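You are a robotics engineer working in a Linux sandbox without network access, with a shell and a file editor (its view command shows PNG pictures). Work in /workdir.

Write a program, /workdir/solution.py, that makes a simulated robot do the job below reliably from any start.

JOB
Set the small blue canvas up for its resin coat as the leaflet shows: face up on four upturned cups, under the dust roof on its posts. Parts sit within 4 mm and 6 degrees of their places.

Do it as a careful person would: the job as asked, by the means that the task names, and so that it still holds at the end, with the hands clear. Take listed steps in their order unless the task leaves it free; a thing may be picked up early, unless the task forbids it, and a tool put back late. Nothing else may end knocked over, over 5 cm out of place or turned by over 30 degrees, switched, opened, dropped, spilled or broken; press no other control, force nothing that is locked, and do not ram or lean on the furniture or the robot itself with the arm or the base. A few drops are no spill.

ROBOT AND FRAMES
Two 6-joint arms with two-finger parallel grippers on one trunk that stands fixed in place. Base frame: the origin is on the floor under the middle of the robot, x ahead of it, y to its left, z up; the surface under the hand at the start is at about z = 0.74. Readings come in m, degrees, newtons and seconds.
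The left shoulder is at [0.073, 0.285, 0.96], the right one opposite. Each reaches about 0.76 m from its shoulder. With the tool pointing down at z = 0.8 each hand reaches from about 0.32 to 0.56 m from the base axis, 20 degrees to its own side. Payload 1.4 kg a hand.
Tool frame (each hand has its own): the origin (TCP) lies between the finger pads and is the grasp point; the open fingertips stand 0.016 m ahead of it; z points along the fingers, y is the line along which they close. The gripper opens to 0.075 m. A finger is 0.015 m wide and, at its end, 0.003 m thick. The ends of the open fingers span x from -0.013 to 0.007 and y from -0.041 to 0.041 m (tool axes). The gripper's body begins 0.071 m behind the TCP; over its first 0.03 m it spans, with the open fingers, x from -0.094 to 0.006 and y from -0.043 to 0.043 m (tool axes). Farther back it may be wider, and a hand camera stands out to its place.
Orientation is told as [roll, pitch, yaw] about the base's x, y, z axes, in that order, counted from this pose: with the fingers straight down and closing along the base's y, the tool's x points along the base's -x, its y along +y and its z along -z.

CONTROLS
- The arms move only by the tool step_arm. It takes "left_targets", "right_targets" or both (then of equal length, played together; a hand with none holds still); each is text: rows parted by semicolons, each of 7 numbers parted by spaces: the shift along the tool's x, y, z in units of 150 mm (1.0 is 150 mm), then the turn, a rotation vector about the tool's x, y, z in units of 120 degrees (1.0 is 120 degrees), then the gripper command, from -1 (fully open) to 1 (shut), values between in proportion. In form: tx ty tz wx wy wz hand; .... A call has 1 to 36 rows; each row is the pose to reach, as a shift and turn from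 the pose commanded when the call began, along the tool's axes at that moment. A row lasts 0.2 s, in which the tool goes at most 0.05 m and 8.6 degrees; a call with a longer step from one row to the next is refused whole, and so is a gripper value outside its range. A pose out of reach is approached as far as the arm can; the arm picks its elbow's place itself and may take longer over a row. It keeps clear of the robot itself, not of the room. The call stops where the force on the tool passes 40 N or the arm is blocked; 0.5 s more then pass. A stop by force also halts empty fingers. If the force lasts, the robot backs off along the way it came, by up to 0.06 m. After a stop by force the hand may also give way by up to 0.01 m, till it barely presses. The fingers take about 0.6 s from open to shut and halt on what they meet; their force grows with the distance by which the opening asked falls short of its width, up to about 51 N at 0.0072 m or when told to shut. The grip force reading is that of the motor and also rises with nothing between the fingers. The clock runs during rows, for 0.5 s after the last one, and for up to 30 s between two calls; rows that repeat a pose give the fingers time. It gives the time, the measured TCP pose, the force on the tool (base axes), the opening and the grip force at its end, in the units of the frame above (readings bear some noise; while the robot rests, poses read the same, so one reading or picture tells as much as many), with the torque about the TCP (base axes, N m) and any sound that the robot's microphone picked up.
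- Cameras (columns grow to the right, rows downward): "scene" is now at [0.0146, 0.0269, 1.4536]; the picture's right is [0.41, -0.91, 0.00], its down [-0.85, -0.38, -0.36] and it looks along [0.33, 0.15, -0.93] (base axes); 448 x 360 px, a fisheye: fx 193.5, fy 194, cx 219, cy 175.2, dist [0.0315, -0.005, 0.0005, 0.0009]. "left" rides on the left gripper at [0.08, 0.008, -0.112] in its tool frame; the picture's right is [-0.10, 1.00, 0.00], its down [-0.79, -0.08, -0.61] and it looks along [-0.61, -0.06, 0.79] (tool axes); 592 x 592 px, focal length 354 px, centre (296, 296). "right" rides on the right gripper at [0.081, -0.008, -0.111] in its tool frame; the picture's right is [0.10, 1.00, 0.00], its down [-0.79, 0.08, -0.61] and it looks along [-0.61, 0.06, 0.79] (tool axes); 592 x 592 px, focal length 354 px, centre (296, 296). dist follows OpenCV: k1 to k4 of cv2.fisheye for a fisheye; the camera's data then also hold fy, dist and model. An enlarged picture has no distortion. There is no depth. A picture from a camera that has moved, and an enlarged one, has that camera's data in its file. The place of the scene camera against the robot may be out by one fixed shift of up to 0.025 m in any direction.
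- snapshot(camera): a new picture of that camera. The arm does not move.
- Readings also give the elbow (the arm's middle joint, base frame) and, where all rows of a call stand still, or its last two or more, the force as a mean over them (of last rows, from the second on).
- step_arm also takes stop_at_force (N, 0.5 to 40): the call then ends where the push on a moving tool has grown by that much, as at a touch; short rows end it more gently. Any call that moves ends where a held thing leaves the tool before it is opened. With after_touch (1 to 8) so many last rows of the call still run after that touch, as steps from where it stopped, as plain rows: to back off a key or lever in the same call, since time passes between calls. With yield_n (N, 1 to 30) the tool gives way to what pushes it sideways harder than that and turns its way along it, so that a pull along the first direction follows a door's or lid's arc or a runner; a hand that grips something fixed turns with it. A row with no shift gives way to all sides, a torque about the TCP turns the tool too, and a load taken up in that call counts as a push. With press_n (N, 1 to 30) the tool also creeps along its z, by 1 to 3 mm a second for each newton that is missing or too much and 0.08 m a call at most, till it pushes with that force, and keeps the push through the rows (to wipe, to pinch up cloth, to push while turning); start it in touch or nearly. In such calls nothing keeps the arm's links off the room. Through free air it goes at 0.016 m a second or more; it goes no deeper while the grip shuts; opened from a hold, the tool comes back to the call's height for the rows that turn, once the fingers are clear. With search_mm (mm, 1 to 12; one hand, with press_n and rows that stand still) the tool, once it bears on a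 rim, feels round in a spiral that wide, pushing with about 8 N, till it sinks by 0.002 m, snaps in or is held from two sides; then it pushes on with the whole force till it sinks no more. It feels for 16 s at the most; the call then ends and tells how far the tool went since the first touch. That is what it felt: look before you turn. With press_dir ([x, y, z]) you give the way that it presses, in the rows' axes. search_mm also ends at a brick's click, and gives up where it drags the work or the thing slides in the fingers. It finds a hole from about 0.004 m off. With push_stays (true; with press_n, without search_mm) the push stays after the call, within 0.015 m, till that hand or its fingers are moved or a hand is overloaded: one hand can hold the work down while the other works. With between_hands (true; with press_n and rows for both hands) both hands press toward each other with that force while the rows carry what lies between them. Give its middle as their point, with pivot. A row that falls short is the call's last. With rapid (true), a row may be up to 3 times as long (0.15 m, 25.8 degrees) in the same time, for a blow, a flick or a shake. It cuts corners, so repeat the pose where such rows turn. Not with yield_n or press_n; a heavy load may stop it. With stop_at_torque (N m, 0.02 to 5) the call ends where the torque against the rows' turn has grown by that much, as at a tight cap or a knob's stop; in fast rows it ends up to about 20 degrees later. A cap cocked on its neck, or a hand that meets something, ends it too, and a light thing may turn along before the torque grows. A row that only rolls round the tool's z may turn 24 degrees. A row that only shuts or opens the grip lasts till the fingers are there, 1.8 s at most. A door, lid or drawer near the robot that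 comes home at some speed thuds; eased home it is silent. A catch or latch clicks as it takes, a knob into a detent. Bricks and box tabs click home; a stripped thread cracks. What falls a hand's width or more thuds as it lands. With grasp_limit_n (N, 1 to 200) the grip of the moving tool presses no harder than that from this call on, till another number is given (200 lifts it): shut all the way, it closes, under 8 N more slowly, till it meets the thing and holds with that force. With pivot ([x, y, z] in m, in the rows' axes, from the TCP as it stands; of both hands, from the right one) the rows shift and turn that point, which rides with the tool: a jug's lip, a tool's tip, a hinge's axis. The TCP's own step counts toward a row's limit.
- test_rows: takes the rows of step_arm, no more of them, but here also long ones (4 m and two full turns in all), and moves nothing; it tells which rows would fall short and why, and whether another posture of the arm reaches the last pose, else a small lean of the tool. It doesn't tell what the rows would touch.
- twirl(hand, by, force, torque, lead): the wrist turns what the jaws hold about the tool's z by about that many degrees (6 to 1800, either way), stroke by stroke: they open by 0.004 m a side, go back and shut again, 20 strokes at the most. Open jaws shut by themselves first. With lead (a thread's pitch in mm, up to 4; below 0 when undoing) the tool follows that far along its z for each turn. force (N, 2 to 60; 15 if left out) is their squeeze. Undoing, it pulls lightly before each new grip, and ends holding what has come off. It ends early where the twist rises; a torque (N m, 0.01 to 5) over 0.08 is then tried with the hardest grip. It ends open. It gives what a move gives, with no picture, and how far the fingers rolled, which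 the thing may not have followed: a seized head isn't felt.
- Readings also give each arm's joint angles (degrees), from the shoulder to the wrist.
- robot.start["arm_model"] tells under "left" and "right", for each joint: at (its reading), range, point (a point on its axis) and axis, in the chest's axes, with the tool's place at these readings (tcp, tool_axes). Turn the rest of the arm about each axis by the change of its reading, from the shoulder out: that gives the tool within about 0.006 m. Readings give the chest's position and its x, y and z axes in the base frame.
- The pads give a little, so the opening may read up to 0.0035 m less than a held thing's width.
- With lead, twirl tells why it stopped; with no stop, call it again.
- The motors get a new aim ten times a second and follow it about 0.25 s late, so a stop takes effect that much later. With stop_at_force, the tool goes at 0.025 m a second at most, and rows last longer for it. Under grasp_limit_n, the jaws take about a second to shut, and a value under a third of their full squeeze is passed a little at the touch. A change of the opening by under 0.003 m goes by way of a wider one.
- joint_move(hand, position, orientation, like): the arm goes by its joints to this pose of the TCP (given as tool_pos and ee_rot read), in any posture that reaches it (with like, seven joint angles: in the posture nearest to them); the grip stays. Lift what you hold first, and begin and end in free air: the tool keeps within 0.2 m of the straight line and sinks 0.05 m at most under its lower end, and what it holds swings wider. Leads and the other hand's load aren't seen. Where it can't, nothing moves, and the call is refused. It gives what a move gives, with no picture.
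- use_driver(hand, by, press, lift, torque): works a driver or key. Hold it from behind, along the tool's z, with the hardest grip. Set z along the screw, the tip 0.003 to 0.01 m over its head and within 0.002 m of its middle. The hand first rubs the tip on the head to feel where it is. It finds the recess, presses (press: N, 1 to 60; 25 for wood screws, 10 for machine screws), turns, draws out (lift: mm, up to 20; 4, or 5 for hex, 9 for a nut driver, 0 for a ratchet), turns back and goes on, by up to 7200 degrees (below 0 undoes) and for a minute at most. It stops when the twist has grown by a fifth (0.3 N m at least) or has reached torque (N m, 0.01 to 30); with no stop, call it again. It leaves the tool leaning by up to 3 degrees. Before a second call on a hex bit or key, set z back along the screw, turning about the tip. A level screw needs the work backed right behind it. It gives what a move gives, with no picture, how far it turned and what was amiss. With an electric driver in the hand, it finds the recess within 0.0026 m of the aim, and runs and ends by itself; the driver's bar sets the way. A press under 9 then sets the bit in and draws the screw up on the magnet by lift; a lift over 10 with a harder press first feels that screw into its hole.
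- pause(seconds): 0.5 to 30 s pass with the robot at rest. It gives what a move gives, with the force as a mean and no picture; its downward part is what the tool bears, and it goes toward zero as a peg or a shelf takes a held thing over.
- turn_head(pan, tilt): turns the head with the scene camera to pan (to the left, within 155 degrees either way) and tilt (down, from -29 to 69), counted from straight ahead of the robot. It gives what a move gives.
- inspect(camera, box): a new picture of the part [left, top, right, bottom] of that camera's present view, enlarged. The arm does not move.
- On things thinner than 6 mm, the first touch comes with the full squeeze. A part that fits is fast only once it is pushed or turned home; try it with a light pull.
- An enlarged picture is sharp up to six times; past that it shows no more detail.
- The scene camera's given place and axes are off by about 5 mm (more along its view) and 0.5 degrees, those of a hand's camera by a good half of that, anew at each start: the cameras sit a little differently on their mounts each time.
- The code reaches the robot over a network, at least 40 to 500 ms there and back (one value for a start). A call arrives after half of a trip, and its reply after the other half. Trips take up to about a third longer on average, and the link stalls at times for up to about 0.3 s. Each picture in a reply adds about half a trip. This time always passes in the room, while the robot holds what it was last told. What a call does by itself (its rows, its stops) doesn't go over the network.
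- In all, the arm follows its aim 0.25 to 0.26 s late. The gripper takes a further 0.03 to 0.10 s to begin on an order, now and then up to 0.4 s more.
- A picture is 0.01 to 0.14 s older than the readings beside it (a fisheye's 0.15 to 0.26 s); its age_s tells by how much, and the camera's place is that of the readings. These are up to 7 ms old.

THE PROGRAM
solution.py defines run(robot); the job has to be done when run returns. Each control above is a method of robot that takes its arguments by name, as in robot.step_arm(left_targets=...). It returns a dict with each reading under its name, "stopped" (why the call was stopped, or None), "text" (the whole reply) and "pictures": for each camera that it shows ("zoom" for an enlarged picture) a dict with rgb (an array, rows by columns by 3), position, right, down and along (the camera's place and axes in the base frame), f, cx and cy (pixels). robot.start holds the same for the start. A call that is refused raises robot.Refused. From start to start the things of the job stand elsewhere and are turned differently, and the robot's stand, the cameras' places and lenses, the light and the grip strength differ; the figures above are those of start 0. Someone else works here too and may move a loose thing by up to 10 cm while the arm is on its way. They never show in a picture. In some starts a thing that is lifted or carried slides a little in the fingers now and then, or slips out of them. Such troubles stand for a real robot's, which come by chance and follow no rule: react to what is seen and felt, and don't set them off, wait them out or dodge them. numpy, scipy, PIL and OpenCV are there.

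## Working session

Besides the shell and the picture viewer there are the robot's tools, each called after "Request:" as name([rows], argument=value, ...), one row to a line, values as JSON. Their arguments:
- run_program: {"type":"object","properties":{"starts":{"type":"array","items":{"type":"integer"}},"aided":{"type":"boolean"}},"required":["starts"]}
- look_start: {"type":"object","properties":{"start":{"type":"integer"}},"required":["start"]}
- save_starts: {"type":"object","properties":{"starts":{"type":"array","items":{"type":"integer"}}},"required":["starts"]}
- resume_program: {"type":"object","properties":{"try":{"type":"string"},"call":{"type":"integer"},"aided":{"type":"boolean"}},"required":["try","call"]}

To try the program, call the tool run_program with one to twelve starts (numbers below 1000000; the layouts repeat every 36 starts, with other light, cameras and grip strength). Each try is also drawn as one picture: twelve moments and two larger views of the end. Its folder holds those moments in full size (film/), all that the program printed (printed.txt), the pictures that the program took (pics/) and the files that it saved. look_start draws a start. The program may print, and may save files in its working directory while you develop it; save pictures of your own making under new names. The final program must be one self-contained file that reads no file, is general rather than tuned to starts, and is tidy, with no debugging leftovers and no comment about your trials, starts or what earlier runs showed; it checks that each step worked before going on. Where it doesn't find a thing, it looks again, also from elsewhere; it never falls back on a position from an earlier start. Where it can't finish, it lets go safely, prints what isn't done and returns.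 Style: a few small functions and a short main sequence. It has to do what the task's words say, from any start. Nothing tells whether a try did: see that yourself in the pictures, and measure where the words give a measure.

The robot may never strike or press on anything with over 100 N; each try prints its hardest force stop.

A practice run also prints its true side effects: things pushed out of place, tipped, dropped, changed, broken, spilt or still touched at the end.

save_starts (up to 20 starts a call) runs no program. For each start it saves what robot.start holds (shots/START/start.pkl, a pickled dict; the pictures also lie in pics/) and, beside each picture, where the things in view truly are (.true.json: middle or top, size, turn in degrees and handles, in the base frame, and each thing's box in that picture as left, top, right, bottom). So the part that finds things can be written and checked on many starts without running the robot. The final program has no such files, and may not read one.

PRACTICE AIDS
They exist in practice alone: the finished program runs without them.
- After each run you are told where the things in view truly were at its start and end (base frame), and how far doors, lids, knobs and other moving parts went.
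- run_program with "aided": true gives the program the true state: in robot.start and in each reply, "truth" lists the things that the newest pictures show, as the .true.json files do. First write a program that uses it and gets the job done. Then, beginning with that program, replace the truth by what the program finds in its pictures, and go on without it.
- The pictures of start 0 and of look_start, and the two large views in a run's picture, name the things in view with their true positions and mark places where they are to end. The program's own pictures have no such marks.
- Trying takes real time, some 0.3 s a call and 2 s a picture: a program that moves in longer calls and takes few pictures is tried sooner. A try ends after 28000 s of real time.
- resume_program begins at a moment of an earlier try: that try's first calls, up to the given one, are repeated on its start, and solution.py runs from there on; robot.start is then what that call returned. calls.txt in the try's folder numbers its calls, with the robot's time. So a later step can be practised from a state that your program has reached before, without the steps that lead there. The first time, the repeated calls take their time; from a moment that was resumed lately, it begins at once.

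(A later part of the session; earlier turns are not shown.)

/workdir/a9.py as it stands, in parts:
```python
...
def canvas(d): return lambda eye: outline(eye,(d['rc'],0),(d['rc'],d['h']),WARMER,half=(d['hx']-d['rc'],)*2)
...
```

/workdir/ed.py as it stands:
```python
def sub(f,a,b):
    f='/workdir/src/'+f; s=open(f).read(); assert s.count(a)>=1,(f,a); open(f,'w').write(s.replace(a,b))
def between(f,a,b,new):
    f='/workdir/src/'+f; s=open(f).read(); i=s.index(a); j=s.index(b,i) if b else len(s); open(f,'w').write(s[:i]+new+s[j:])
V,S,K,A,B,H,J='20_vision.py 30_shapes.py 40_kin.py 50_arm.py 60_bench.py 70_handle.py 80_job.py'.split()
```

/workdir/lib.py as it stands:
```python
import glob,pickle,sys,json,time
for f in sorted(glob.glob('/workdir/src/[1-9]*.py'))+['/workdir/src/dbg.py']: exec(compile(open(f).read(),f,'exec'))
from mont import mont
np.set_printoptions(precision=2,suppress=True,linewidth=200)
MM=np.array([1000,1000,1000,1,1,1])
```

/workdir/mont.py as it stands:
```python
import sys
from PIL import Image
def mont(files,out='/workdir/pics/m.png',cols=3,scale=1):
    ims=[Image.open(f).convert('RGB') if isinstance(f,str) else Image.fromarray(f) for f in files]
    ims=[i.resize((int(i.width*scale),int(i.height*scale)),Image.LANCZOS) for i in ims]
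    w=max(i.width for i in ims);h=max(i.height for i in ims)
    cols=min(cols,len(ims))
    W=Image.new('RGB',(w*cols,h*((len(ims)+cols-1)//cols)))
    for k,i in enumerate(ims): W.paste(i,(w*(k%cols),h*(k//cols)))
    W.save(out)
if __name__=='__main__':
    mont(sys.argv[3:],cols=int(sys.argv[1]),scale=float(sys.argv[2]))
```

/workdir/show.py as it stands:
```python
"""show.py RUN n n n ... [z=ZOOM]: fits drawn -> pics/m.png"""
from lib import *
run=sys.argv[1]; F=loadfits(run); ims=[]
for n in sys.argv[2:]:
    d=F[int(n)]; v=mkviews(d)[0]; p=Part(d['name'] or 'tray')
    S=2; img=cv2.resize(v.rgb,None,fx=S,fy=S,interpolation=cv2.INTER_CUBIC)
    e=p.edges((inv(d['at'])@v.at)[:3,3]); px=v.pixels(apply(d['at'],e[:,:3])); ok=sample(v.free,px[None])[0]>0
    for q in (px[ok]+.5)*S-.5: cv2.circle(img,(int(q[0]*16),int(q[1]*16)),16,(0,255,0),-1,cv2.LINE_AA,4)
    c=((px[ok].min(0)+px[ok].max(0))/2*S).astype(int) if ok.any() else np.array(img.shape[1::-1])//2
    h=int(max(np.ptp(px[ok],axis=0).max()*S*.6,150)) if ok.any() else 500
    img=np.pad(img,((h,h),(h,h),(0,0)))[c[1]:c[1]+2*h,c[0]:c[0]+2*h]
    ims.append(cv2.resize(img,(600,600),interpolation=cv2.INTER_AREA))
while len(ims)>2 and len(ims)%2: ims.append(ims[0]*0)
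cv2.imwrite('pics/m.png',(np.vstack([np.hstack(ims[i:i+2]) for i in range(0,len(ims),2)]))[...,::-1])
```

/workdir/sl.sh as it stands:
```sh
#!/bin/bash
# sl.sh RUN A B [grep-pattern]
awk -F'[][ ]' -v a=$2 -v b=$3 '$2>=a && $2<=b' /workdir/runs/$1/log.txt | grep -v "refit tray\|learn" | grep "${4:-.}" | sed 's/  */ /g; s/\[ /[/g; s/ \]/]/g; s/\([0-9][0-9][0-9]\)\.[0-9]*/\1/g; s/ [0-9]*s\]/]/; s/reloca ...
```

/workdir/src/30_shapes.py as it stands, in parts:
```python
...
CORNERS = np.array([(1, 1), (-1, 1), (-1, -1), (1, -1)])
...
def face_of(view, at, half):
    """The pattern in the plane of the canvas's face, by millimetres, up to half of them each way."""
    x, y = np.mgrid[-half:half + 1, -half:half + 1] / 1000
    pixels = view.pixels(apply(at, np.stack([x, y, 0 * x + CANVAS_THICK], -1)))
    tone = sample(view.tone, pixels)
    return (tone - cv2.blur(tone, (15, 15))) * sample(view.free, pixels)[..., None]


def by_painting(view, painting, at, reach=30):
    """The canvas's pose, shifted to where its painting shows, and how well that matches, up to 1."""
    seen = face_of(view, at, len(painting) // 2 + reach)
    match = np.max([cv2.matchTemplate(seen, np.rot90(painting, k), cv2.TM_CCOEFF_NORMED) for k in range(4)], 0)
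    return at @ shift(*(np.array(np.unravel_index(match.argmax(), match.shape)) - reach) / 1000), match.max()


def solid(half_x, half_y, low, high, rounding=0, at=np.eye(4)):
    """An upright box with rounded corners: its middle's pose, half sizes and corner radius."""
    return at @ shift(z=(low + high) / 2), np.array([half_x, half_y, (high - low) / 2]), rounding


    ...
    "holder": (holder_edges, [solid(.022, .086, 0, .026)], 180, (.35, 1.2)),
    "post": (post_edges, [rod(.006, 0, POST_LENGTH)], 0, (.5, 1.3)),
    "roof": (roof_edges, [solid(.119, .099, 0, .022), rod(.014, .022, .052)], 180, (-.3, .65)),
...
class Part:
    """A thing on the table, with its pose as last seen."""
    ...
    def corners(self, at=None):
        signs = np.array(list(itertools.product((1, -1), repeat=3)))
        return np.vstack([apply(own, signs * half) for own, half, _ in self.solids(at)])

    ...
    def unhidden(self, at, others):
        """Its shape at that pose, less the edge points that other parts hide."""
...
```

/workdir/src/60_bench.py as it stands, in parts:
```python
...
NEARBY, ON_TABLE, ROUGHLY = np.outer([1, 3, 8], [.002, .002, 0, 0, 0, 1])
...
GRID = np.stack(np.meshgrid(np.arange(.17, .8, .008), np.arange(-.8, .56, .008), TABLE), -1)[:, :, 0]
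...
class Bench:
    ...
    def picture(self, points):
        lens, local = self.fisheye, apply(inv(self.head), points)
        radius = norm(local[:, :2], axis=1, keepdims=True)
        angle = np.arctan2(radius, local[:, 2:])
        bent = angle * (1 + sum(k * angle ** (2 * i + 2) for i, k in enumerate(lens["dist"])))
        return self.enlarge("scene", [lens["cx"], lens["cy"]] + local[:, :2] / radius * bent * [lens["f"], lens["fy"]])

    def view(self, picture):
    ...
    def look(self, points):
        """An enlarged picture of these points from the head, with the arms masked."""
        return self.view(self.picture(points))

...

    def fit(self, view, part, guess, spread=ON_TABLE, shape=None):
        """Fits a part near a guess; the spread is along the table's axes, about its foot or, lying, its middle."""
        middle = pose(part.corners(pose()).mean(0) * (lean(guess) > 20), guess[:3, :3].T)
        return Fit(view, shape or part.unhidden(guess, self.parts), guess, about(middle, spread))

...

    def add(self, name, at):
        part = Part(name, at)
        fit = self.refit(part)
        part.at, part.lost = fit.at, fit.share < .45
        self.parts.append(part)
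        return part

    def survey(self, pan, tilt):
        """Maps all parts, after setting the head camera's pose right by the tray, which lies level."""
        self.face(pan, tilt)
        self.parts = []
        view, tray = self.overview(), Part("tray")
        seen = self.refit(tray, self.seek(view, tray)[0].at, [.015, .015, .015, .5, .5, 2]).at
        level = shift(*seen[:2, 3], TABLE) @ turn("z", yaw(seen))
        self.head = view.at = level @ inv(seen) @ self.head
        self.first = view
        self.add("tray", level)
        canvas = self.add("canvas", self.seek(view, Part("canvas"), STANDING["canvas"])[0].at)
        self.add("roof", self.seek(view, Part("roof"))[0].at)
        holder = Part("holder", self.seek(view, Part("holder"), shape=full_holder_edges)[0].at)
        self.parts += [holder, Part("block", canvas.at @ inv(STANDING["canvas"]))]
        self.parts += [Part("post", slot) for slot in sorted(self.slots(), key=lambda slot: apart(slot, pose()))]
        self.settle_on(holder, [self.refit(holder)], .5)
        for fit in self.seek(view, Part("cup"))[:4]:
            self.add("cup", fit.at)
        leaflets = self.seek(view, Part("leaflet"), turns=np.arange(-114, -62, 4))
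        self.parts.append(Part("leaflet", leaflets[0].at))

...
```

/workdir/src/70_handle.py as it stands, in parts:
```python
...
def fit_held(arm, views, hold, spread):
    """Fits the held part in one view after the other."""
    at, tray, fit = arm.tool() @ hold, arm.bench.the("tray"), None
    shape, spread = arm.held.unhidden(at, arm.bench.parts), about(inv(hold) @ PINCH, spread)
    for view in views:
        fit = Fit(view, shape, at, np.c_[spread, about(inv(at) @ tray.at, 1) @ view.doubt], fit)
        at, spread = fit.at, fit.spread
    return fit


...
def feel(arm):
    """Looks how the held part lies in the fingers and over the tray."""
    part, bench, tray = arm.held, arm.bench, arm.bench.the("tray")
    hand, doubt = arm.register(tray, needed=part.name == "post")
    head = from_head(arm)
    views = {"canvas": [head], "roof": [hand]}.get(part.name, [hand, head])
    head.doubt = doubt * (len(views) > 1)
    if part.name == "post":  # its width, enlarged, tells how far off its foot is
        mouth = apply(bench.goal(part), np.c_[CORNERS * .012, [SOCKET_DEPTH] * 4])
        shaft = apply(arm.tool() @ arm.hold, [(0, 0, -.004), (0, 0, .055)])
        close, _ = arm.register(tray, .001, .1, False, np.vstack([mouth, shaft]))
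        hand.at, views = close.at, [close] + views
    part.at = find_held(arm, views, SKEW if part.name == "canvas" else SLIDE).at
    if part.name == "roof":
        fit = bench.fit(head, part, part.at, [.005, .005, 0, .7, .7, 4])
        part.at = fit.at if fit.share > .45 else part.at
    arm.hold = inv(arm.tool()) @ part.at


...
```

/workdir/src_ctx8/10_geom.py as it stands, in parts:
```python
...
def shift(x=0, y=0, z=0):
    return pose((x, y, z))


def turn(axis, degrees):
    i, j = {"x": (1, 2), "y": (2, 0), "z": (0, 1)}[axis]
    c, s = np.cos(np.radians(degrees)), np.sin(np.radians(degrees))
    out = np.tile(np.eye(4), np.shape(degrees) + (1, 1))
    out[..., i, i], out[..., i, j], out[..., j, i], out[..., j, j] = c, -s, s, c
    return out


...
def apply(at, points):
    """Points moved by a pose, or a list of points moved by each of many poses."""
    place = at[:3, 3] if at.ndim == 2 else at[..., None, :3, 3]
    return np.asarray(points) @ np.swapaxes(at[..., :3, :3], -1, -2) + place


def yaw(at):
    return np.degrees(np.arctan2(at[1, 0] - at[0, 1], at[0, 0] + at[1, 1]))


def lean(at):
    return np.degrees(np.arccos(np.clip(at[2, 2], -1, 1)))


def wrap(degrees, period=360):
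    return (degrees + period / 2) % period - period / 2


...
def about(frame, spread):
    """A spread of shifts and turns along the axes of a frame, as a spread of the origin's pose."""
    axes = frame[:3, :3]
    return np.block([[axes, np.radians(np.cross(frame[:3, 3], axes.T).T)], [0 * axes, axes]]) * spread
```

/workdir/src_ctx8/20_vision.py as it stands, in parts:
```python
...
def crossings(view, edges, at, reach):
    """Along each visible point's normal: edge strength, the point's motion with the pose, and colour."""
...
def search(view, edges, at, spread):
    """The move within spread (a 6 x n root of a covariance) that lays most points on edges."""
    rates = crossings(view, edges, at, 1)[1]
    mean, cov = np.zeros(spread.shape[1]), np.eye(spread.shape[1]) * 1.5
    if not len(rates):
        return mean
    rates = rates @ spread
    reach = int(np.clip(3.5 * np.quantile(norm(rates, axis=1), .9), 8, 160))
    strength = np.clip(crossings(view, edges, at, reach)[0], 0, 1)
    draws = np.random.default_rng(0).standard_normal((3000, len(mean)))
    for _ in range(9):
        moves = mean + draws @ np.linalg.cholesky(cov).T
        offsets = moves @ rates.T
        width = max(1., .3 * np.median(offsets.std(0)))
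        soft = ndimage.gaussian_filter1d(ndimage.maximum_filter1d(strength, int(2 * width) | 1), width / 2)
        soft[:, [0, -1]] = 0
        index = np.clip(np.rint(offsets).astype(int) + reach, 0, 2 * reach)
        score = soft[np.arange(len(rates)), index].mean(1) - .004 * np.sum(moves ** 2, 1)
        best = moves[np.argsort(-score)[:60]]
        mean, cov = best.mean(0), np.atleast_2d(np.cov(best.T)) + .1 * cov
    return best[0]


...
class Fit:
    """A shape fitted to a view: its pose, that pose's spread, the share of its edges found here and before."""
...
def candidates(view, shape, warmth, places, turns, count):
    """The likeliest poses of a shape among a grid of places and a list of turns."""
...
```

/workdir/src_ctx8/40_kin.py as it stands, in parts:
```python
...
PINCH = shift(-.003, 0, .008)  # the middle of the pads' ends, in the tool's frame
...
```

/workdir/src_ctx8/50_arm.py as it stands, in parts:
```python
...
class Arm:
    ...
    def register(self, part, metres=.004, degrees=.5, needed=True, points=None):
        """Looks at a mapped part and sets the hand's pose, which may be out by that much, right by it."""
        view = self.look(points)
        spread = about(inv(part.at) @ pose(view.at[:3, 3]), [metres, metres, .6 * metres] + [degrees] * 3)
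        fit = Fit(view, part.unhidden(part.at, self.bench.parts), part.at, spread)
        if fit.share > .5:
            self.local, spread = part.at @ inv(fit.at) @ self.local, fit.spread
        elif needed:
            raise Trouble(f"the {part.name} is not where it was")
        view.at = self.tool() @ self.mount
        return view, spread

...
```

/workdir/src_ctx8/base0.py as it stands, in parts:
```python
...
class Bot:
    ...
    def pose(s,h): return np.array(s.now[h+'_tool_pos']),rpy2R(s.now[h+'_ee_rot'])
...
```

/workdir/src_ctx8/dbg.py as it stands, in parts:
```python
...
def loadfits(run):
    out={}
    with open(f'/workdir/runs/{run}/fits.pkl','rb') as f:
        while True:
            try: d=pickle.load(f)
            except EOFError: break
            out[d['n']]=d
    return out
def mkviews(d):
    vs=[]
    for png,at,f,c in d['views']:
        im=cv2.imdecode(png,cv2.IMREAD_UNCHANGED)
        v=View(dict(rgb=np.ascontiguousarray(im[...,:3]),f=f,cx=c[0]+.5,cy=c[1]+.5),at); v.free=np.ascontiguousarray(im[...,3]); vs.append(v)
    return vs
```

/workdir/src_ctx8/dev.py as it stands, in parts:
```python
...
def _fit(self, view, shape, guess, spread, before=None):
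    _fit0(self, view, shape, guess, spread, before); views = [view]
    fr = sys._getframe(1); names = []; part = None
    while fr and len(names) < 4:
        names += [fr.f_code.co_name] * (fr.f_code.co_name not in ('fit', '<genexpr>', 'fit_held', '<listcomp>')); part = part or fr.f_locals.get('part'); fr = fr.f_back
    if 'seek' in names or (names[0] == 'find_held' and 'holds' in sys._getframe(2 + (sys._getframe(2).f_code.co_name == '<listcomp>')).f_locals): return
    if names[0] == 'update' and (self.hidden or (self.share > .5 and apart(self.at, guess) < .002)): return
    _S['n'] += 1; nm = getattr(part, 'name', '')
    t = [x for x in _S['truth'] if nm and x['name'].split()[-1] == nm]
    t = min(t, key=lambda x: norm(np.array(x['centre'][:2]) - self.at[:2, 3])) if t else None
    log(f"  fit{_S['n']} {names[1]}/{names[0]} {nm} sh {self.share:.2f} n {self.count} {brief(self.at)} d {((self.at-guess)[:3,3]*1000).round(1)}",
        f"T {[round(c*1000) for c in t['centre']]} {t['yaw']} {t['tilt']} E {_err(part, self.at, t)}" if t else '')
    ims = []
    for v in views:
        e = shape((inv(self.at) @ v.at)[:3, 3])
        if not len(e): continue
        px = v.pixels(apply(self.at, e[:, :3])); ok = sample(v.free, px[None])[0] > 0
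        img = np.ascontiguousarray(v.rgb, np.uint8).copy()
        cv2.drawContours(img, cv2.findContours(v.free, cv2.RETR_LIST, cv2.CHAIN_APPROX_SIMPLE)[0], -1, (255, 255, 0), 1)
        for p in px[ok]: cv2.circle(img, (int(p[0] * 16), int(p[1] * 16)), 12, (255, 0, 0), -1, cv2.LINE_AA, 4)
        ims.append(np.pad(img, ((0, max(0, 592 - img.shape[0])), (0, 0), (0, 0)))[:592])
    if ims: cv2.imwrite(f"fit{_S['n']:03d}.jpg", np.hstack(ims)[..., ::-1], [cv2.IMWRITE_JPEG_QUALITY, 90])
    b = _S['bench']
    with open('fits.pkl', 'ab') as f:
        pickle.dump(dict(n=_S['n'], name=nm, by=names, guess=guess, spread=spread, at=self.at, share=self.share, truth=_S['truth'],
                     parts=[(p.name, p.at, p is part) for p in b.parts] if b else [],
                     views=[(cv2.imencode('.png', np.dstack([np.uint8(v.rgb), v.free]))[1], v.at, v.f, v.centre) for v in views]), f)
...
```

```bash
cd /workdir && python3 - <<'E'
import sys; sys.path.insert(0,'/workdir')
from ed import *
sub(H,'''    if part.name == "roof":
        fit = bench.fit(head, part, part.at, [.005, .005, 0, .7, .7, 4])''','''    if part.name == "roof":  # the head sees more of it; the wrist gives a little under its weight
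        fit = bench.fit(head, part, shift(z=-.002) @ part.at, [.005, .005, 0, .7, .7, 4])''')
E
./sl.sh 042_start94 131 175 | grep -v "park" | cut -c1-175
```

```text
[131] fit83 rr cup sh 0.97 n 30 [451 -32.5 744] yaw 44.4 lean 0.0 d [-0.2 -0.2 0.] T [450, -51, 766] 152 0 E [-0.3 -0.4 0.5]
[131] == cup [331 -196 740] yaw -0.0 lean 0.0 -> [456 -132 744] yaw 92.4 lean 0.0
[131] easiest right 0.7
[132] pinch/travel r n17 [322 -201 854] lag [0.6 -1.5 4.2] q [18 11 122 41 0 0] w 70.0 g 0.0 F [-2.0, -0.3, 2.0]
[133] fit84 pinch/register cup sh 1.00 n 60 [331 -195 739] yaw 0.0 lean 0.0 d [-0.2 1.7 -0.9] T [330, -215, 762] 57.0 0 E [-0.7 0.9 -0.4]
[134] pinch/glide r n14 [323 -198 810] lag [-1.4 0.6 -0.6] q [18 17 126 31 0 0] w 70.0 g 0.0 F [-1.4, -0.6, -0.2]
[135] fit85 pinch/register cup sh 1.00 n 60 [331 -198 739] yaw -0.1 lean 0.1 d [0.5 -1.3 -0.1] T [330, -215, 762] 57.0 0 E [-0. -2. 0.4]
[136] pinch/glide r n18 [326 -198 780] lag [-1.8 -0.3 -0.7] q [18 22 127 24 0 0] w 70.0 g 0.0 F [0.6, -0.4, 0.3]
[137] take/grip r n8 [326 -198 780] lag [-1.2 -0.5 -0.6] q [18 22 127 24 0 0] w 42.5 g 8.7 F [1.0, -0.4, 0.0]
[138] step/glide r n11 [325 -199 804] lag [-1.9 -1.3 -1.6] q [18 18 126 29 0 0] w 42.8 g 8.9 F [-1.6, -0.4, 0.2]
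[139] hover/travel r n11 [447 -135 818] lag [-3.3 -1.4 2.8] q [21 42 83 49 1 0] w 42.7 g 8.4 F [-4.1, -2.8, 1.5]
[140] step/glide r n11 [449 -134 814] lag [-1. -0.2 -1.7] q [21 43 82 48 0 -1] w 42.7 g 8.0 F [1.1, 0.2, -0.2]
[141] fit86 feel/register tray sh 0.98 n 242 [504 -79.8 740] yaw 92.4 lean 0.1 d [0.3 0.3 0.1] T [502, -99, 753] -88.0 0 E [0.2 0.3 0.1]
[142] fit87 feel/from_head tray sh 0.98 n 120 [503 -80.4 740] yaw 92.4 lean 0.0 d [-0.3 -0.3 0.] T [502, -99, 753] -88.0 0 E [-0.3 -0.3 0.]
[142] fit88 find_held/find_held cup sh 0.96 n 44 [454 -132 774] yaw 2.3 lean 0.4 d [-0.6 -0.2 0.3] T [452, -152, 797] 60.0 1 E [0.4 0.3 0.3]
[142] fit89 find_held/find_held cup sh 0.97 n 78 [453 -133 775] yaw 2.4 lean 0.5 d [-0.1 -0.1 0.4] T [452, -152, 797] 60.0 1 E [-0.1 0. 0.6]
[143] align/glide r n21 [453 -133 796] lag [0.1 -0. -0.5] q [21 46 82 47 0 -1] w 42.7 g 8.7 F [1.2, 0.1, -0.3]
[144] fit90 feel/register tray sh 0.97 n 183 [503 -79.8 739] yaw 92.5 lean 0.1 d [-0.5 0.3 -0.1] T [502, -99, 753] -88.0 0 E [-0.5 0.3 -0.1]
[145] fit91 feel/from_head tray sh 1.00 n 92 [503 -80.1 740] yaw 92.5 lean 0.0 d [0.1 0. 0.] T [502, -99, 753] -88.0 0 E [0.1 0. 0.]
[145] fit92 find_held/find_held cup sh 0.71 n 35 [459 -131 752] yaw 2.5 lean 1.2 d [1.4 0.6 -4.] T [456, -151, 779] 60.0 1 E [1.5 0.5 -4.]
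[145] fit93 find_held/find_held cup sh 0.58 n 49 [459 -131 752] yaw 2.5 lean 0.3 d [0.1 0. -0.5] T [456, -151, 779] 60.0 1 E [2. 0.7 -4.5]
[145] SLID cup sh 0.79 n 62 stray 4 [458 -132 758] yaw 2.5 lean 10.0 [0.3 -0. 1.8 3.7 -10.1 -0.]
[145] miss [2.6 0.1 2.3] [-3.1 9.5 -0.]
[145] TROUBLE the cup has slid in the fingers
[147] withdraw/glide r n12 [452 -133 828] lag [-1.4 -0. -4.2] q [21 43 79 52 0 -1] w 42.7 g 8.3 F [5.8, 2.8, -1.3]
[147] == cup [456 -132 789] yaw 2.7 lean 9.7 -> [456 -132 744] yaw 2.4 lean 0.0
[148] hover/travel r n13 [458 -128 822] lag [2.5 1.9 4.1] q [29 45 80 55 -5 63] w 42.7 g 8.3 F [-3.8, -2.7, 0.8]
[149] step/glide r n11 [454 -130 816] lag [-1.3 0.1 -1.9] q [29 45 80 55 -5 63] w 42.7 g 8.2 F [-1.7, -1.0, -0.6]
[150] fit94 feel/register tray sh 1.00 n 159 [502 -81.5 739] yaw 92.3 lean 0.3 d [-1.5 -1.3 -0.6] T [502, -99, 753] -88.0 0 E [-1.4 -1.3 -0.6]
[151] fit95 feel/from_head tray sh 0.97 n 186 [503 -80.6 740] yaw 92.4 lean 0.0 d [-0.4 -0.4 0.] T [502, -99, 753] -88.0 0 E [-0.4 -0.4 0.]
[151] fit96 find_held/find_held cup sh 0.98 n 45 [456 -132 776] yaw 74.6 lean 10.4 d [0. -0.5 0.5] T [454, -147, 798] 133 11 E [-0.2 0. 0.8]
[151] fit97 find_held/find_held cup sh 0.99 n 71 [455 -132 775] yaw 74.6 lean 11.8 d [-0.2 -0.2 -0.8] T [454, -147, 798] 133 11 E [-0.5 0.4 -0.2]
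[151] TROUBLE the cup has slid in the fingers
[153] withdraw/glide r n12 [456 -127 851] lag [-0. 2. -2.4] q [29 43 76 62 -5 63] w 42.7 g 8.5 F [2.2, 0.4, -0.3]
[161] fit100 rr canvas sh 0.93 n 223 [506 -330 775] yaw 5.2 lean 0.0 d [0. 0. 0.] T [505, -349, 784] -85.0 0 E [0.3 0. 0.]
[161] fit101 rr canvas sh 0.93 n 222 [506 -330 775] yaw 5.2 lean 0.0 d [0. -0. 0.] T [505, -349, 784] -85.0 0 E [0.3 0. 0.]
[162] fit102 rr canvas sh 0.92 n 220 [506 -330 775] yaw 5.2 lean 0.0 d [0. 0. 0.] T [505, -349, 784] -85.0 0 E [0.3 0. 0.]
[162] fit103 rr canvas sh 0.92 n 221 [506 -330 775] yaw 5.2 lean 0.0 d [-0. -0. 0.] T [505, -349, 784] -85.0 0 E [0.3 0. 0.]
[162] == cup [128 -523 961] yaw -92.4 lean 1.1 -> [455 -132 744] yaw 74.4 lean 0.0
[163] hover/travel r n19 [447 -138 820] lag [-2.9 -3.4 3.6] q [21 41 85 47 0 0] w 42.7 g 8.2 F [-1.5, -0.8, 0.4]
[164] step/glide r n11 [448 -135 814] lag [-1.9 -0.4 -2.] q [21 42 84 47 0 -1] w 42.7 g 7.8 F [1.9, 1.5, 0.4]
[165] fit104 feel/register tray sh 0.97 n 243 [504 -80.2 740] yaw 92.4 lean 0.2 d [0.9 0.2 0.3] T [502, -99, 753] -88.0 0 E [0.9 0.2 0.3]
[166] fit105 feel/from_head tray sh 0.98 n 110 [503 -80.3 740] yaw 92.4 lean 0.0 d [0. 0.1 0.] T [502, -99, 753] -88.0 0 E [0. 0.1 0.]
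[166] fit106 find_held/find_held cup sh 0.93 n 43 [452 -133 775] yaw 2.6 lean 0.5 d [-0.6 -0.2 0.2] T [451, -152, 797] 61.0 0 E [-0. -0.1 0.5]
[166] fit107 find_held/find_held cup sh 0.96 n 74 [452 -133 775] yaw 2.6 lean 0.8 d [-0.1 -0.2 0.2] T [451, -152, 797] 61.0 0 E [-0.3 -0.3 0.7]
[167] align/glide r n21 [451 -134 796] lag [-1.4 -0.6 -0.9] q [21 45 83 45 0 -1] w 42.3 g 8.3 F [-2.4, -0.6, -0.1]
[168] fit108 feel/register tray sh 0.97 n 195 [503 -80.9 739] yaw 92.4 lean 0.2 d [-0.5 -0.4 -0.6] T [502, -99, 753] -88.0 0 E [-0.5 -0.4 -0.6]
[169] fit109 feel/from_head tray sh 1.00 n 91 [503 -80.1 740] yaw 92.5 lean 0.0 d [0.4 0.3 0.] T [502, -99, 753] -88.0 0 E [0.4 0.3 0.]
[169] fit110 find_held/find_held cup sh 0.72 n 34 [458 -131 752] yaw 2.5 lean 1.8 d [1.4 0.7 -4.1] T [456, -150, 780] 61.0 0 E [0.7 0. -4.6]
[169] fit111 find_held/find_held cup sh 0.50 n 40 [458 -131 752] yaw 2.5 lean 1.6 d [0. -0. -0.1] T [456, -150, 780] 61.0 0 E [0.8 0.1 -4.7]
[169] miss [1.4 0.4 0.1] [0.9 -2.8 -0.]
[170] step/glide r n15 [451 -134 785] lag [-1.4 -0.7 -0.1] q [21 46 85 43 0 -1] w 42.3 g 8.0 F [-1.7, 0.0, -0.5]
[170] sunk to [456 -132 744] yaw 2.4 lean 2.9
[171] release/grip r n4 [451 -134 785] lag [-1.4 -0.5 -0.1] q [21 46 84 43 0 -1] w 70.5 g 0.0 F [-1.6, -1.5, -0.8]
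[172] withdraw/glide r n12 [447 -134 831] lag [-0.9 0.3 -4.] q [21 41 82 51 0 -1] w 70.5 g 0.0 F [3.4, 1.6, 0.4]
```

```bash
cd /workdir && python3 show.py 042_start94 92 93; ./sl.sh 042_start94 176 213 | grep -v "park" | grep "tray\|lay\|miss" | cut -c1-175
```

```text
[191] lay 2 14
[194] fit122 feel/register tray sh 0.94 n 156 [505 -82.6 743] yaw 93.8 lean 0.5 d [1.8 -2.5 3.1] T [505, -102, 753] -86.0 0 E [1.8 -2.4 3.1]
[195] fit123 feel/from_head tray sh 0.95 n 124 [506 -83.2 740] yaw 93.5 lean 0.0 d [2.5 -3. 0.] T [505, -102, 753] -86.0 0 E [2.5 -3. 0.]
[195] SLID canvas sh 0.63 n 130 stray 8 [505 -81.4 860] yaw 2.0 lean 15.6 [13.1 -3.3 0.3 -0.3 -0.2 1.3]
[197] fit125 feel/register tray sh 0.92 n 132 [503 -79.7 740] yaw 92.6 lean 0.1 d [-0.2 0.4 -0.] T [505, -102, 753] -86.0 0 E [-0.2 0.4 -0.]
[198] fit126 feel/from_head tray sh 0.95 n 181 [506 -83.3 740] yaw 93.6 lean 0.0 d [2.7 -3.2 0.] T [505, -102, 753] -86.0 0 E [2.7 -3.2 0.]
[198] SLID canvas sh 0.75 n 155 stray 7 [503 -82.7 812] yaw 2.3 lean 12.9 [20.1 -4.6 -6.8 -0.1 -1.1 1.6]
[198] miss [6.7 -2.2 -6.3] [0.2 1.1 0.2]
[200] fit128 feel/register tray sh 0.93 n 139 [504 -80.6 739] yaw 92.4 lean 0.2 d [0.2 -0.5 -0.7] T [505, -102, 753] -86.0 0 E [0.2 -0.5 -0.7]
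[201] fit129 feel/from_head tray sh 0.94 n 184 [506 -83.3 740] yaw 93.6 lean 0.0 d [2.9 -3.1 0.] T [505, -102, 753] -86.0 0 E [2.9 -3.1 0.]
[201] SLID canvas sh 0.78 n 161 stray 6 [497 -78.6 816] yaw 2.3 lean 14.0 [20.6 -4.4 -7. -0.3 -0.9 1.3]
[201] miss [0.4 1.9 -3.1] [0.1 0. 0.1]
[202] lay/glide l n11 [413 -77.1 846] lag [-1. 0.2 -10.4] q [-68 63 70 10 73 -35] w 15.0 g 18.1 F [0.3, -4.2, -2.4]
[203] lay/glide l n30 [415 -75.6 827] lag [0.4 0.4 -0.7] q [-67 66 70 8 72 -35] w 74.8 g 0.0 F [0.0, 0.5, -0.5]
[204] lay/glide l n13 [382 -81.1 834] lag [-0.7 1.5 -2.5] q [-71 66 67 23 74 -23] w 74.8 g 0.1 F [0.2, 5.0, 1.3]
[209] fit131 attempt/update tray sh 0.98 n 363 [506 -83.4 740] yaw 93.6 lean 0.0 d [2.7 -3.3 0.] T [505, -102, 753] -86.0 0 E [2.7 -3.3 0.]
```

View /workdir/pics/m.png

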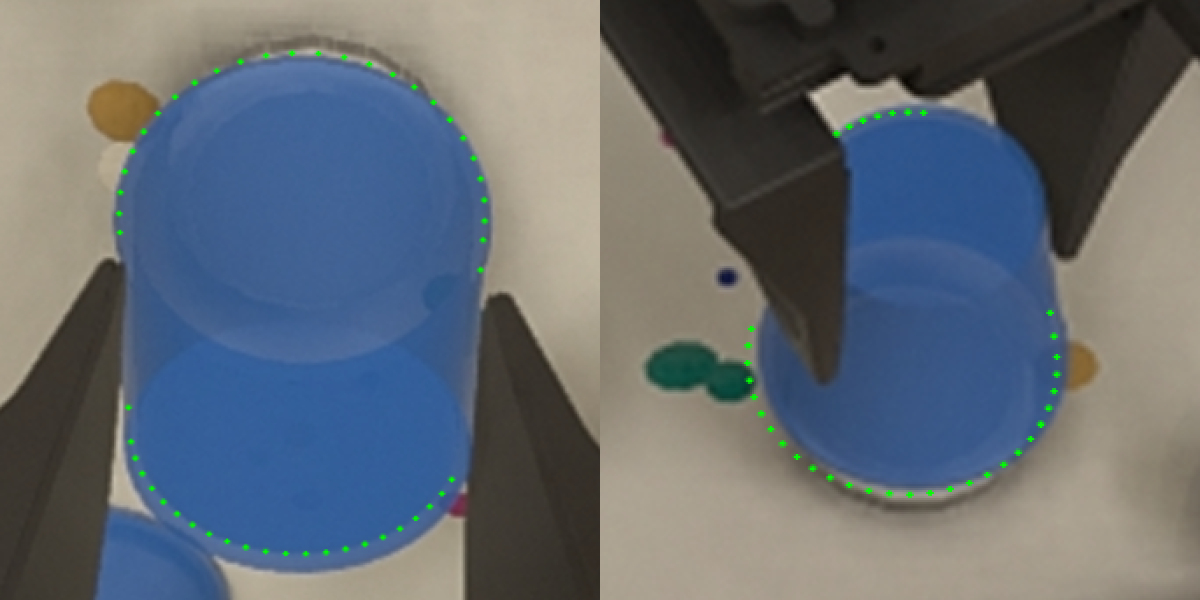

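```bash
cd /workdir && ./sl.sh 042_start94 183 197 | grep -v "park" | cut -c1-175; cat > p2.py <<'E'
from lib import *
F=loadfits('042_start94'); d=F[92]; v=mkviews(d)[0]; p=Part('cup')
e=p.edges((inv(d['guess'])@v.at)[:3,3])
st,rates,col=crossings(v,e,d['guess'],12)
print((st[::4]*10).round().astype(int))
print(norm(rates@d['spread'],axis=1)[::4]); print(search(v,e,d['guess'],d['spread']))
E
python3 p2.py
```

```text
[183] fit119 rr cup sh 1.00 n 31 [456 -132 744] yaw 2.5 lean 0.0 d [0.3 -0.3 0.] T [454, -151, 766] 61.0 0 E [0.5 -0.4 0.5]
[183] == canvas [506 -330 775] yaw 5.2 lean 0.0 -> [503 -80.1 789] yaw 92.5 lean 0.0
[183] easiest left 11.5
[183] way -85 20 slant 10
[185] pick_by_edge/travel l n37 [495 -237 839] lag [1. 4.2 2.1] q [-51 65 73 -30 -21 -99] w 74.9 g 0.0 F [-5.0, 8.3, 3.0]
[186] fit120 pick_by_edge/refit canvas sh 0.97 n 178 [506 -330 775] yaw 5.1 lean 0.0 d [0. 0.2 0.] T [505, -349, 784] -85.0 0 E [-0. -0.1 0.]
[186] fit121 pick_by_edge/refit canvas sh 0.97 n 178 [506 -330 775] yaw 5.1 lean 0.0 d [-0. 0. 0.] T [505, -349, 784] -85.0 0 E [-0. -0.1 0.]
[187] pick_by_edge/glide l n16 [493 -242 813] lag [-0.7 -1.2 1.5] q [-51 70 71 -33 -22 -100] w 74.9 g 0.0 F [2.0, -2.2, -0.4]
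[188] pick_by_edge/glide l n17 [503 -274 809] lag [-0.1 -3.9 10.3] q [-52 79 54 -26 -21 -99] w 74.8 g 0.1 F [-3.5, 4.4, 3.0]
[189] pick_by_edge/glide l n24 [503 -268 822] lag [-0.4 0.1 -1.4] q [-52 75 58 -25 -21 -99] w 15.1 g 18.2 F [0.4, -0.8, -0.7]
[190] take/grip l n8 [503 -268 821] lag [-0.5 0. -1.5] q [-52 75 58 -25 -21 -99] w 15.1 g 18.2 F [0.0, 0.4, 0.6]
[191] step/glide l n18 [502 -260 841] lag [-1. 7.5 -27.] q [-52 70 60 -18 -21 -99] w 15.0 g 18.7 F [0.5, 0.2, -1.2]
[191] lay 2 14
[192] hover/travel l n17 [431 -80.6 887] lag [1.7 1.2 -17.9] q [-66 59 69 13 71 -40] w 15.0 g 18.3 F [3.2, -11.2, -4.6]
[193] step/glide l n11 [428 -81.1 895] lag [-1.7 0.7 -10.1] q [-66 58 69 14 71 -39] w 15.0 g 17.7 F [-0.8, 4.5, -1.6]
[194] fit122 feel/register tray sh 0.94 n 156 [505 -82.6 743] yaw 93.8 lean 0.5 d [1.8 -2.5 3.1] T [505, -102, 753] -86.0 0 E [1.8 -2.4 3.1]
[195] fit123 feel/from_head tray sh 0.95 n 124 [506 -83.2 740] yaw 93.5 lean 0.0 d [2.5 -3. 0.] T [505, -102, 753] -86.0 0 E [2.5 -3. 0.]
[195] fit124 find_held/find_held canvas sh 0.63 n 130 [505 -81.4 860] yaw 2.0 lean 15.6 d [12.7 -3.1 -3.4] T [508, -103, 871] 3.0 15 E [1.4 -0.4 -1.7]
[195] SLID canvas sh 0.63 n 130 stray 8 [505 -81.4 860] yaw 2.0 lean 15.6 [13.1 -3.3 0.3 -0.3 -0.2 1.3]
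[196] align/glide l n28 [418 -77.2 850] lag [-0.4 0.4 -8.4] q [-67 62 72 6 73 -38] w 15.0 g 17.6 F [0.1, -1.9, -0.6]
[197] fit125 feel/register tray sh 0.92 n 132 [503 -79.7 740] yaw 92.6 lean 0.1 d [-0.2 0.4 -0.] T [505, -102, 753] -86.0 0 E [-0.2 0.4 -0.]
[[  0   1   1   2   3   3   5   5   7   9  14  19  22  21  15   8   3   1   0   0   0   0   0   0   0]
 [  2   2   2   1   0  -1   0   1   4  10  18  25  28  24  16   8   3   1   0   0   0   0   0   0   0]
 [  1   2   2   1   1   1   3   4   6   9  14  20  23  23  18  11   5   1   0   0   0   0   0   0   0]
 [  3   5   5   5   3   2   2   2   3   6  11  18  22  23  19  11   5   1   0   0   0   0   0   0   0]
 [  3   3   3   2   1   0  -1  -1   0   3  11  20  25  26  20  12   6   2   1   0   0   0   0   0   0]
 [  0   0   0   1   1   3   4   6   8  13  20  25  25  20  12   5   2   0   0  -1  -1  -1  -1   0   0]
 [  0   0   1   3   8  12  14  14  14  17  21  23  21  14   7   3   1   0  -1  -1  -1  -2  -2  -2  -2]
 [  0   0   1   3   7  12  14  13  14  17  21  24  22  16   8   4   1   0   0   0   0   0   0   0   0]
 [  0   0   1   3   7  10  12  12  13  17  22  25  25  18  10   4   1   0   0   0   0   0   0   0   0]
 [  1   1   2   2   3   6   9  11  13  17  22  25  24  19  12   6   4   2   1   0   0   0   0   0   0]
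 [  0   0   1   3   7  11  13  12   8   3   0  -2  -4  -8 -11 -12  -9  -5   0   4   5   6   5   3   1]
 [  1   0   1   3   8  12  14  14  13  15  19  20  17   7  -4 -12 -17 -18 -16 -13 -11  -8  -6  -4  -2]]
[2.7  3.92 5.26 5.56 4.76 3.12 6.02 6.03 5.52 3.23 5.13 5.94]
[ 0.38  0.28  0.76  0.01 -0.09 -0.01]
```

```bash
cd /workdir && python3 - <<'E'
import sys; sys.path.insert(0,'/workdir')
from ed import *
sub(V,'''    strength = np.clip(crossings(view, edges, at, reach)[0], 0, 1)
''','''    strength = np.maximum(crossings(view, edges, at, reach)[0], 0)
    strength /= np.maximum(ndimage.maximum_filter1d(strength, 11), 1)
''')
E
cat > reg.py <<'E'
"""reg.py PREFIX [name]: refit logged fits with the present code; list changes"""
from lib import *
import os
n=0
for run in sorted(glob.glob(f'runs/{sys.argv[1]}*')):
    run=os.path.basename(run); F=loadfits(run); tr=None
    for k,d in F.items():
        t=[x for x in d['truth'] if x['name']=='drip tray']
        if t: tr=t[0]
        if not d['name'] or not d['parts'] or d['by'][0]=='update' or (len(sys.argv)>2 and d['name']!=sys.argv[2]): continue
        if d['name']=='canvas' and d['by'][0]=='refit': continue
        v=mkviews(d)[0]; part=Part(d['name'],d['guess']); others=[Part(nm,a) for nm,a,me in d['parts'] if not me]
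        f=Fit(v,part.unhidden(d['guess'],others),d['guess'],d['spread']); n+=1
        if norm((f.at-d['at'])[:3,3])>.0012 and max(f.share,d['share'])>.5:
            tray=[a for nm,a,_ in d['parts'] if nm=='tray'][0]
            t=[x for x in d['truth'] if x['name'].split()[-1]==d['name']]
            err=lambda at:min([norm(1000*(apply(at,[0,0,x['size'][2]/2])-apply(tray,[0,0,.013])-x['centre']+tr['centre'])) for x in t],default=-1)
            print(run[4:],k,d['name'],d['by'][1][:5],d['by'][0][:6],f"sh {d['share']:.2f}>{f.share:.2f} E {err(d['at']):.1f}>{err(f.at):.1f} d {norm((f.at-d['at'])[:3,3])*1000:.1f}")
print(n)
E
python3 reg.py 042 > r1.txt & python3 reg.py 041 > r2.txt; wait; wc -l r1.txt r2.txt; cat r1.txt r2.txt | head -90
```

```text
  21 r1.txt
  17 r2.txt
  38 total
start38 244 post find_ find_h sh 0.82>0.82 E 5.4>1.1 d 7.1
start38 250 post find_ find_h sh 0.79>0.86 E 1.5>1.8 d 2.2
start72 184 post find_ find_h sh 0.84>0.84 E 3.1>2.6 d 2.0
start72 208 post find_ find_h sh 0.75>0.80 E 1.9>1.3 d 1.8
start75 262 post find_ find_h sh 0.81>0.83 E 1.2>1.0 d 1.7
start75 295 post find_ find_h sh 0.95>0.95 E 2.8>2.6 d 1.8
start79 89 cup find_ find_h sh 0.78>0.96 E 4.7>0.8 d 5.3
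start81 258 post find_ find_h sh 0.83>0.81 E 1.5>0.7 d 1.9
start94 92 cup find_ find_h sh 0.71>0.91 E 4.3>0.5 d 4.5
start94 110 cup find_ find_h sh 0.72>0.89 E 4.7>0.8 d 4.6
start94 272 roof hover feel sh 0.64>0.76 E 4.5>4.3 d 1.2
start94 276 roof align feel sh 0.67>0.65 E 4.8>5.0 d 1.2
start94 280 roof align feel sh 0.68>0.66 E 5.2>5.6 d 1.5
start94 299 roof find_ find_h sh 0.60>0.56 E 10.9>11.3 d 2.5
start94 312 roof align feel sh 0.62>0.68 E 7.3>8.1 d 1.7
start95 26 cup find_ find_h sh 0.55>0.88 E 5.7>0.9 d 4.7
start95 84 cup find_ find_h sh 0.81>0.89 E 5.2>0.6 d 5.3
start95 176 post find_ find_h sh 0.82>0.81 E 2.9>1.2 d 4.7
start95 182 post find_ find_h sh 0.85>0.85 E 3.3>0.5 d 5.0
start95 246 post find_ find_h sh 0.67>0.74 E 2.6>1.3 d 2.4
1982
start37 117 post find_ find_h sh 0.91>0.87 E 3.2>0.6 d 1.4
start40 85 canvas find_ find_h sh 0.73>0.54 E 4.1>16.8 d 14.0
start40 88 canvas find_ find_h sh 0.57>0.54 E 18.8>17.7 d 2.5
start40 177 post find_ find_h sh 0.77>0.79 E 2.1>0.5 d 2.6
start40 189 post find_ find_h sh 0.87>0.77 E 3.1>0.4 d 4.0
start47 93 canvas find_ find_h sh 0.66>0.70 E 19.0>1.2 d 20.3
start47 167 post find_ find_h sh 0.85>0.88 E 3.2>3.0 d 2.1
start47 199 post find_ find_h sh 0.78>0.83 E 0.3>1.3 d 2.0
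start47 211 post find_ find_h sh 0.75>0.79 E 1.4>0.9 d 1.9
start58 204 post find_ find_h sh 0.73>0.78 E 2.0>1.2 d 2.2
start58 248 roof hover feel sh 0.64>0.68 E 3.0>3.3 d 1.4
start59 76 cup find_ find_h sh 0.77>0.98 E 5.3>1.0 d 5.4
start59 168 post find_ find_h sh 0.79>0.78 E 3.9>0.8 d 4.2
start59 188 post find_ find_h sh 0.86>0.74 E 2.1>1.2 d 2.9
start59 189 post find_ find_h sh 0.85>0.88 E 2.4>1.2 d 3.4
start59 227 post find_ find_h sh 0.85>0.73 E 3.5>0.6 d 4.8
1848
```

```bash
cd /workdir && python3 - <<'E'
import sys; sys.path.insert(0,'/workdir')
from ed import *
s=open('src/'+S).read()
s+='''
    def fit(self, view, at, spread, others, before=None):
        """Fits it near that pose; the canvas also by its painting, as its outline may be taken for the tray's."""
        fit = Fit(view, self.unhidden(at, others), at, spread, before)
        if self.painting is not None:
            at, match = by_painting(view, self.painting, fit.at)
            fit = Fit(view, self.unhidden(at, others), at, [.001, .001, 0, 0, 0, 1])
            fit.share = min(fit.share + match / 4, 3 * match)
        return fit
'''
open('src/'+S,'w').write(s)
sub(S,'''    "post": (post_edges''','''    "full holder": (full_holder_edges, [solid(.022, .086, 0, .026)], 180, (.35, 1.2)),
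    "post": (post_edges''')
sub(A,'Fit(view, part.unhidden(part.at, self.bench.parts), part.at, spread)','part.fit(view, part.at, spread, self.bench.parts)')
between(B,'    def fit(self','    def add(','''    def fit(self, view, part, guess, spread=ON_TABLE):
        """Fits a part near a guess; the spread is along the table's axes, about its foot or, lying, its middle."""
        middle = pose(part.corners(pose()).mean(0) * (lean(guess) > 20), guess[:3, :3].T)
        return part.fit(view, guess, about(middle, spread), self.parts)

    def refit(self, part, guess=None, spread=ON_TABLE):
        """Fits a part near where it is expected, in an enlarged picture."""
        guess = part.at if guess is None else guess
        room = np.vstack([part.corners(shift(*corner * spread[0]) @ guess) for corner in CORNERS])
        return self.fit(self.look(room), part, guess, spread)

    def seek(self, view, part, stance=pose(), turns=None):
        """The likeliest poses of a part anywhere on the table, the best first."""
        turns = turn("z", np.arange(0, part.period or 1, 6.) if turns is None else turns)
        guesses = candidates(view, part.edges, part.warmth, GRID, turns @ stance, 10)
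        return sorted((self.fit(view, part, at) for at in guesses), key=lambda fit: -fit.count * fit.share)

''')
sub(B,'self.seek(view, Part("holder"), shape=full_holder_edges)','self.seek(view, Part("full holder"))')
sub(B,'''        self.add("roof",''','''        canvas.painting = face_of(self.look(canvas.corners()), canvas.at, 70)
        self.add("roof",''')
sub(H,'''    shape, spread = arm.held.unhidden(at, arm.bench.parts), about(inv(hold) @ PINCH, spread)
''','''    spread = about(inv(hold) @ PINCH, spread)
''')
sub(H,'fit = Fit(view, shape, at, np.c_[spread, about(inv(at) @ tray.at, 1) @ view.doubt], fit)','fit = arm.held.fit(view, at, np.c_[spread, about(inv(at) @ tray.at, 1) @ view.doubt], arm.bench.parts, fit)')
sub('dev.py',"""'holds' in sys._getframe(2 + (sys._getframe(2).f_code.co_name == '<listcomp>')).f_locals""","""'holds' in sys._getframe(3 + (sys._getframe(3).f_code.co_name == '<listcomp>')).f_locals""")
E
cat > p3.py <<'E'
from lib import *
import glob, os
for run in sorted(glob.glob('runs/03[7-9]*')+glob.glob('runs/04*')):
    run=os.path.basename(run)
    F=loadfits(run); P=None; out=[]; tr=None
    for n,d in F.items():
        t=[x for x in d['truth'] if x['name']=='drip tray']
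        if t: tr=t[0]
        if d['name']!='canvas': continue
        v=mkviews(d)[0]
        t=[x for x in d['truth'] if x['name'].endswith('blue canvas')]
        if P is None: P=face_of(v,d['at'],70)
        if not t or d['by'][0] not in('find_held','feel'): continue
        tray=[a for nm,a,_ in d['parts'] if nm=='tray'][0]
        err=lambda at:(1000*(apply(at,[0,0,.009])-apply(tray,[0,0,.013])-np.array(t[0]['centre'])+tr['centre']))[:2]
        part=Part('canvas',d['at']); part.painting=P; others=[Part(nm,a) for nm,a,me in d['parts'] if nm!='canvas']
        f=part.fit(v,d['guess'],d['spread'],others)
        out.append(f"{norm(err(d['at'])):.0f}>{norm(err(f.at)):.0f}({f.share:.2f},{wrap(yaw(f.at)-t[0]['yaw'],90):.0f})")
    print(run,' '.join(out[:12]))
E
python3 p3.py
```

```text
037_start16 0>1(0.92,0) 40>58(0.26,27) 45>56(0.24,-43) 43>6(0.29,-16) 5>3(0.70,-3) 1>1(0.92,0) 9>3(0.71,-2) 18>3(0.30,12) 33>59(0.18,-23) 39>64(0.31,-16) 0>0(0.93,-1) 36>59(0.26,29)
037_start37 1>1(0.95,-0) 42>61(0.21,32) 43>63(0.24,32) 30>0(0.85,-1) 7>1(0.83,-1) 1>1(0.94,-0) 7>1(0.92,-0) 27>13(0.33,15) 32>27(0.29,-24) 21>28(0.29,-22) 1>1(0.96,-1) 46>61(0.25,29)
037_start40 1>1(1.00,0) 70>79(0.24,-32) 73>63(0.16,-34) 59>75(0.22,29) 7>2(0.84,0) 1>1(1.00,0) 6>1(0.95,-0) 16>2(0.78,-0) 31>32(0.23,35) 24>56(0.15,34) 1>1(0.97,-0) 70>73(0.25,-30)
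037_start42 0>0(0.97,1) 32>8(0.21,-17) 30>34(0.20,-25) 14>5(0.24,22) 2>3(0.64,1) 0>0(0.97,1) 5>1(0.96,1) 33>32(0.21,-36) 26>11(0.17,-42) 47>70(0.24,25) 0>0(1.00,0) 43>24(0.23,-16)
037_start43 
037_start45 1>1(0.93,0) 26>12(0.21,43) 26>24(0.19,40) 6>24(0.26,31) 1>1(0.92,0) 1>1(0.92,0) 3>1(0.90,0) 18>1(0.76,0) 13>26(0.18,39) 64>39(0.25,-4) 1>1(0.95,0) 44>58(0.22,-42)
038_start40 0>0(1.03,1) 18>1(0.97,1) 0>0(1.03,1) 0>0(1.03,-0)
038_start42 1>1(0.89,0) 1>1(0.89,0) 1>1(0.90,0) 2>2(0.84,-0) 2>2(0.84,0) 1>1(0.82,-0) 1>1(0.84,-0) 1>1(0.84,-0) 1>1(0.78,-0)
038_start43 19>5(0.33,-3) 18>12(0.32,6) 17>4(0.34,-3) 19>4(0.32,-3) 17>4(0.41,-2) 20>4(0.39,-2)
038_start44 0>0(0.91,-1) 0>0(0.90,-1) 0>0(0.95,-0) 0>0(0.94,-0)
038_start45 1>1(0.84,1) 1>1(0.83,1) 1>1(0.93,0) 1>1(0.97,0) 1>1(0.94,0)
038_start47 0>0(0.89,0) 20>3(0.76,0) 0>0(0.84,0) 2>0(0.84,0)
039_start39 0>0(0.96,-1) 1>1(0.89,-0) 0>0(0.86,0) 7>7(1.04,-1) 7>7(1.03,1)
039_start41 0>0(1.01,1) 1>1(0.94,1)
039_start42 1>1(0.88,1) 1>1(0.88,0)
039_start44 1>1(0.97,0) 0>0(0.95,-0)
039_start46 0>0(1.06,0) 0>0(1.05,1)
039_start47 21>2(0.94,-0) 3>3(0.82,-0) 1>1(0.82,-0) 0>0(0.82,0)
039_start49 1>1(0.90,1) 4>4(1.02,-0)
039_start50 1>1(0.93,-0) 0>0(0.88,0)
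040_start47 1>1(1.00,-0) 1>1(0.85,1) 1>1(0.86,0)
040_start51 1>1(0.84,0) 0>0(0.92,1)
040_start53 0>0(1.04,1) 1>1(0.99,1)
040_start54 1>1(0.94,2) 4>4(0.99,0)
040_start55 1>1(0.90,-1) 1>1(0.94,-1) 1>1(0.94,-1)
040_start56 1>1(0.91,0) 1>1(0.91,-0) 1>1(0.91,1)
040_start77 1>1(0.97,0) 0>0(0.89,-0)
040_start80 2>1(0.88,-1) 1>1(0.91,-1) 1>1(0.94,-1)
041_start37 1>1(0.92,-1) 1>1(0.93,-1)
041_start38 1>1(0.88,1) 1>1(0.90,1) 0>0(0.90,1) 1>1(0.93,1) 1>1(0.97,1)
041_start40 3>3(0.83,-1) 18>3(0.71,-2) 18>2(0.82,-2)
041_start47 19>1(0.92,0) 1>1(0.86,0) 1>1(0.85,0)
041_start48 1>1(1.04,0) 0>0(1.02,-0) 0>0(1.04,-0)
041_start57 1>0(0.88,1) 1>1(0.96,0)
041_start58 2>2(0.72,1) 1>1(0.83,0) 1>0(0.73,1)
041_start59 1>1(0.97,-1) 1>1(0.94,-0)
042_start38 0>0(0.87,1) 1>1(0.89,1) 0>0(0.90,1)
042_start72 1>1(1.02,1) 1>1(1.04,1)
042_start75 1>1(0.91,-1) 0>0(0.84,-0) 1>1(0.90,-0) 0>0(0.83,0)
042_start79 1>1(0.96,0) 1>1(0.84,1)
042_start81 0>1(0.85,1) 1>1(0.95,0) 1>1(0.93,0) 1>1(0.98,0) 0>0(0.93,0) 0>0(0.99,0) 0>0(0.92,0) 0>0(0.97,0)
042_start88 1>1(0.92,-0) 0>0(0.94,-0) 0>0(0.94,-1)
042_start94 1>1(0.83,-1) 1>1(0.83,-1) 1>1(0.86,-1)
042_start95 1>1(1.05,-0) 0>0(0.96,0)
```

```bash
cd /workdir && grep "find_held canvas\|lay \|way " runs/038_start43/log.txt | tr -s ' ' | cut -c1-180 | head; n=$(grep "find_held canvas" runs/038_start43/log.txt | head -1 | sed 's/.*fit\([0-9]*\) .*/\1/'); python3 show.py 038_start43 $n
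```

```text
[158 298s] way -75 14 slant 20
[165 331s] lay -1 22
[169 338s] fit100 feel/find_held canvas sh 0.51 n 78 [434.6 87.1 847.1] yaw 10.9 lean 25.5 d [-10.5 0.2 3.3] T [433, 106, 844] 14.0 29 E [-14.8 -12.1 11.2]
[169 338s] fit101 feel/find_held canvas sh 0.56 n 75 [431.9 94.6 848.8] yaw 15.2 lean 25.7 d [-11.7 -8.6 4. ] T [433, 106, 844] 14.0 29 E [-17.6 -4.9 12.9]
[171 345s] lay -1 26
[175 351s] fit104 feel/find_held canvas sh 0.56 n 103 [445.3 94.3 851.2] yaw -1.5 lean 27.7 d [-10.7 8.8 4.3] T [446, 103, 846] 1.0 31 E [-16.9 -2.2 13.2]
[175 351s] fit105 feel/find_held canvas sh 0.57 n 104 [442.9 93.9 853.2] yaw -1.8 lean 26.9 d [-14.8 -7.9 6.2] T [446, 103, 846] 1.0 31 E [-19.3 -2.6 15.2]
[178 357s] fit108 feel/find_held canvas sh 0.57 n 107 [448.8 89. 831.8] yaw -0.6 lean 26.2 d [-9.6 8.3 3.4] T [449, 98, 828] 1.0 30 E [-16.5 -2.3 11.9]
[178 357s] fit109 feel/find_held canvas sh 0.57 n 105 [446. 88.5 834.2] yaw -0.9 lean 25.3 d [-13.9 -8.5 6.2] T [449, 98, 828] 1.0 30 E [-19.5 -2.8 14.4]
```

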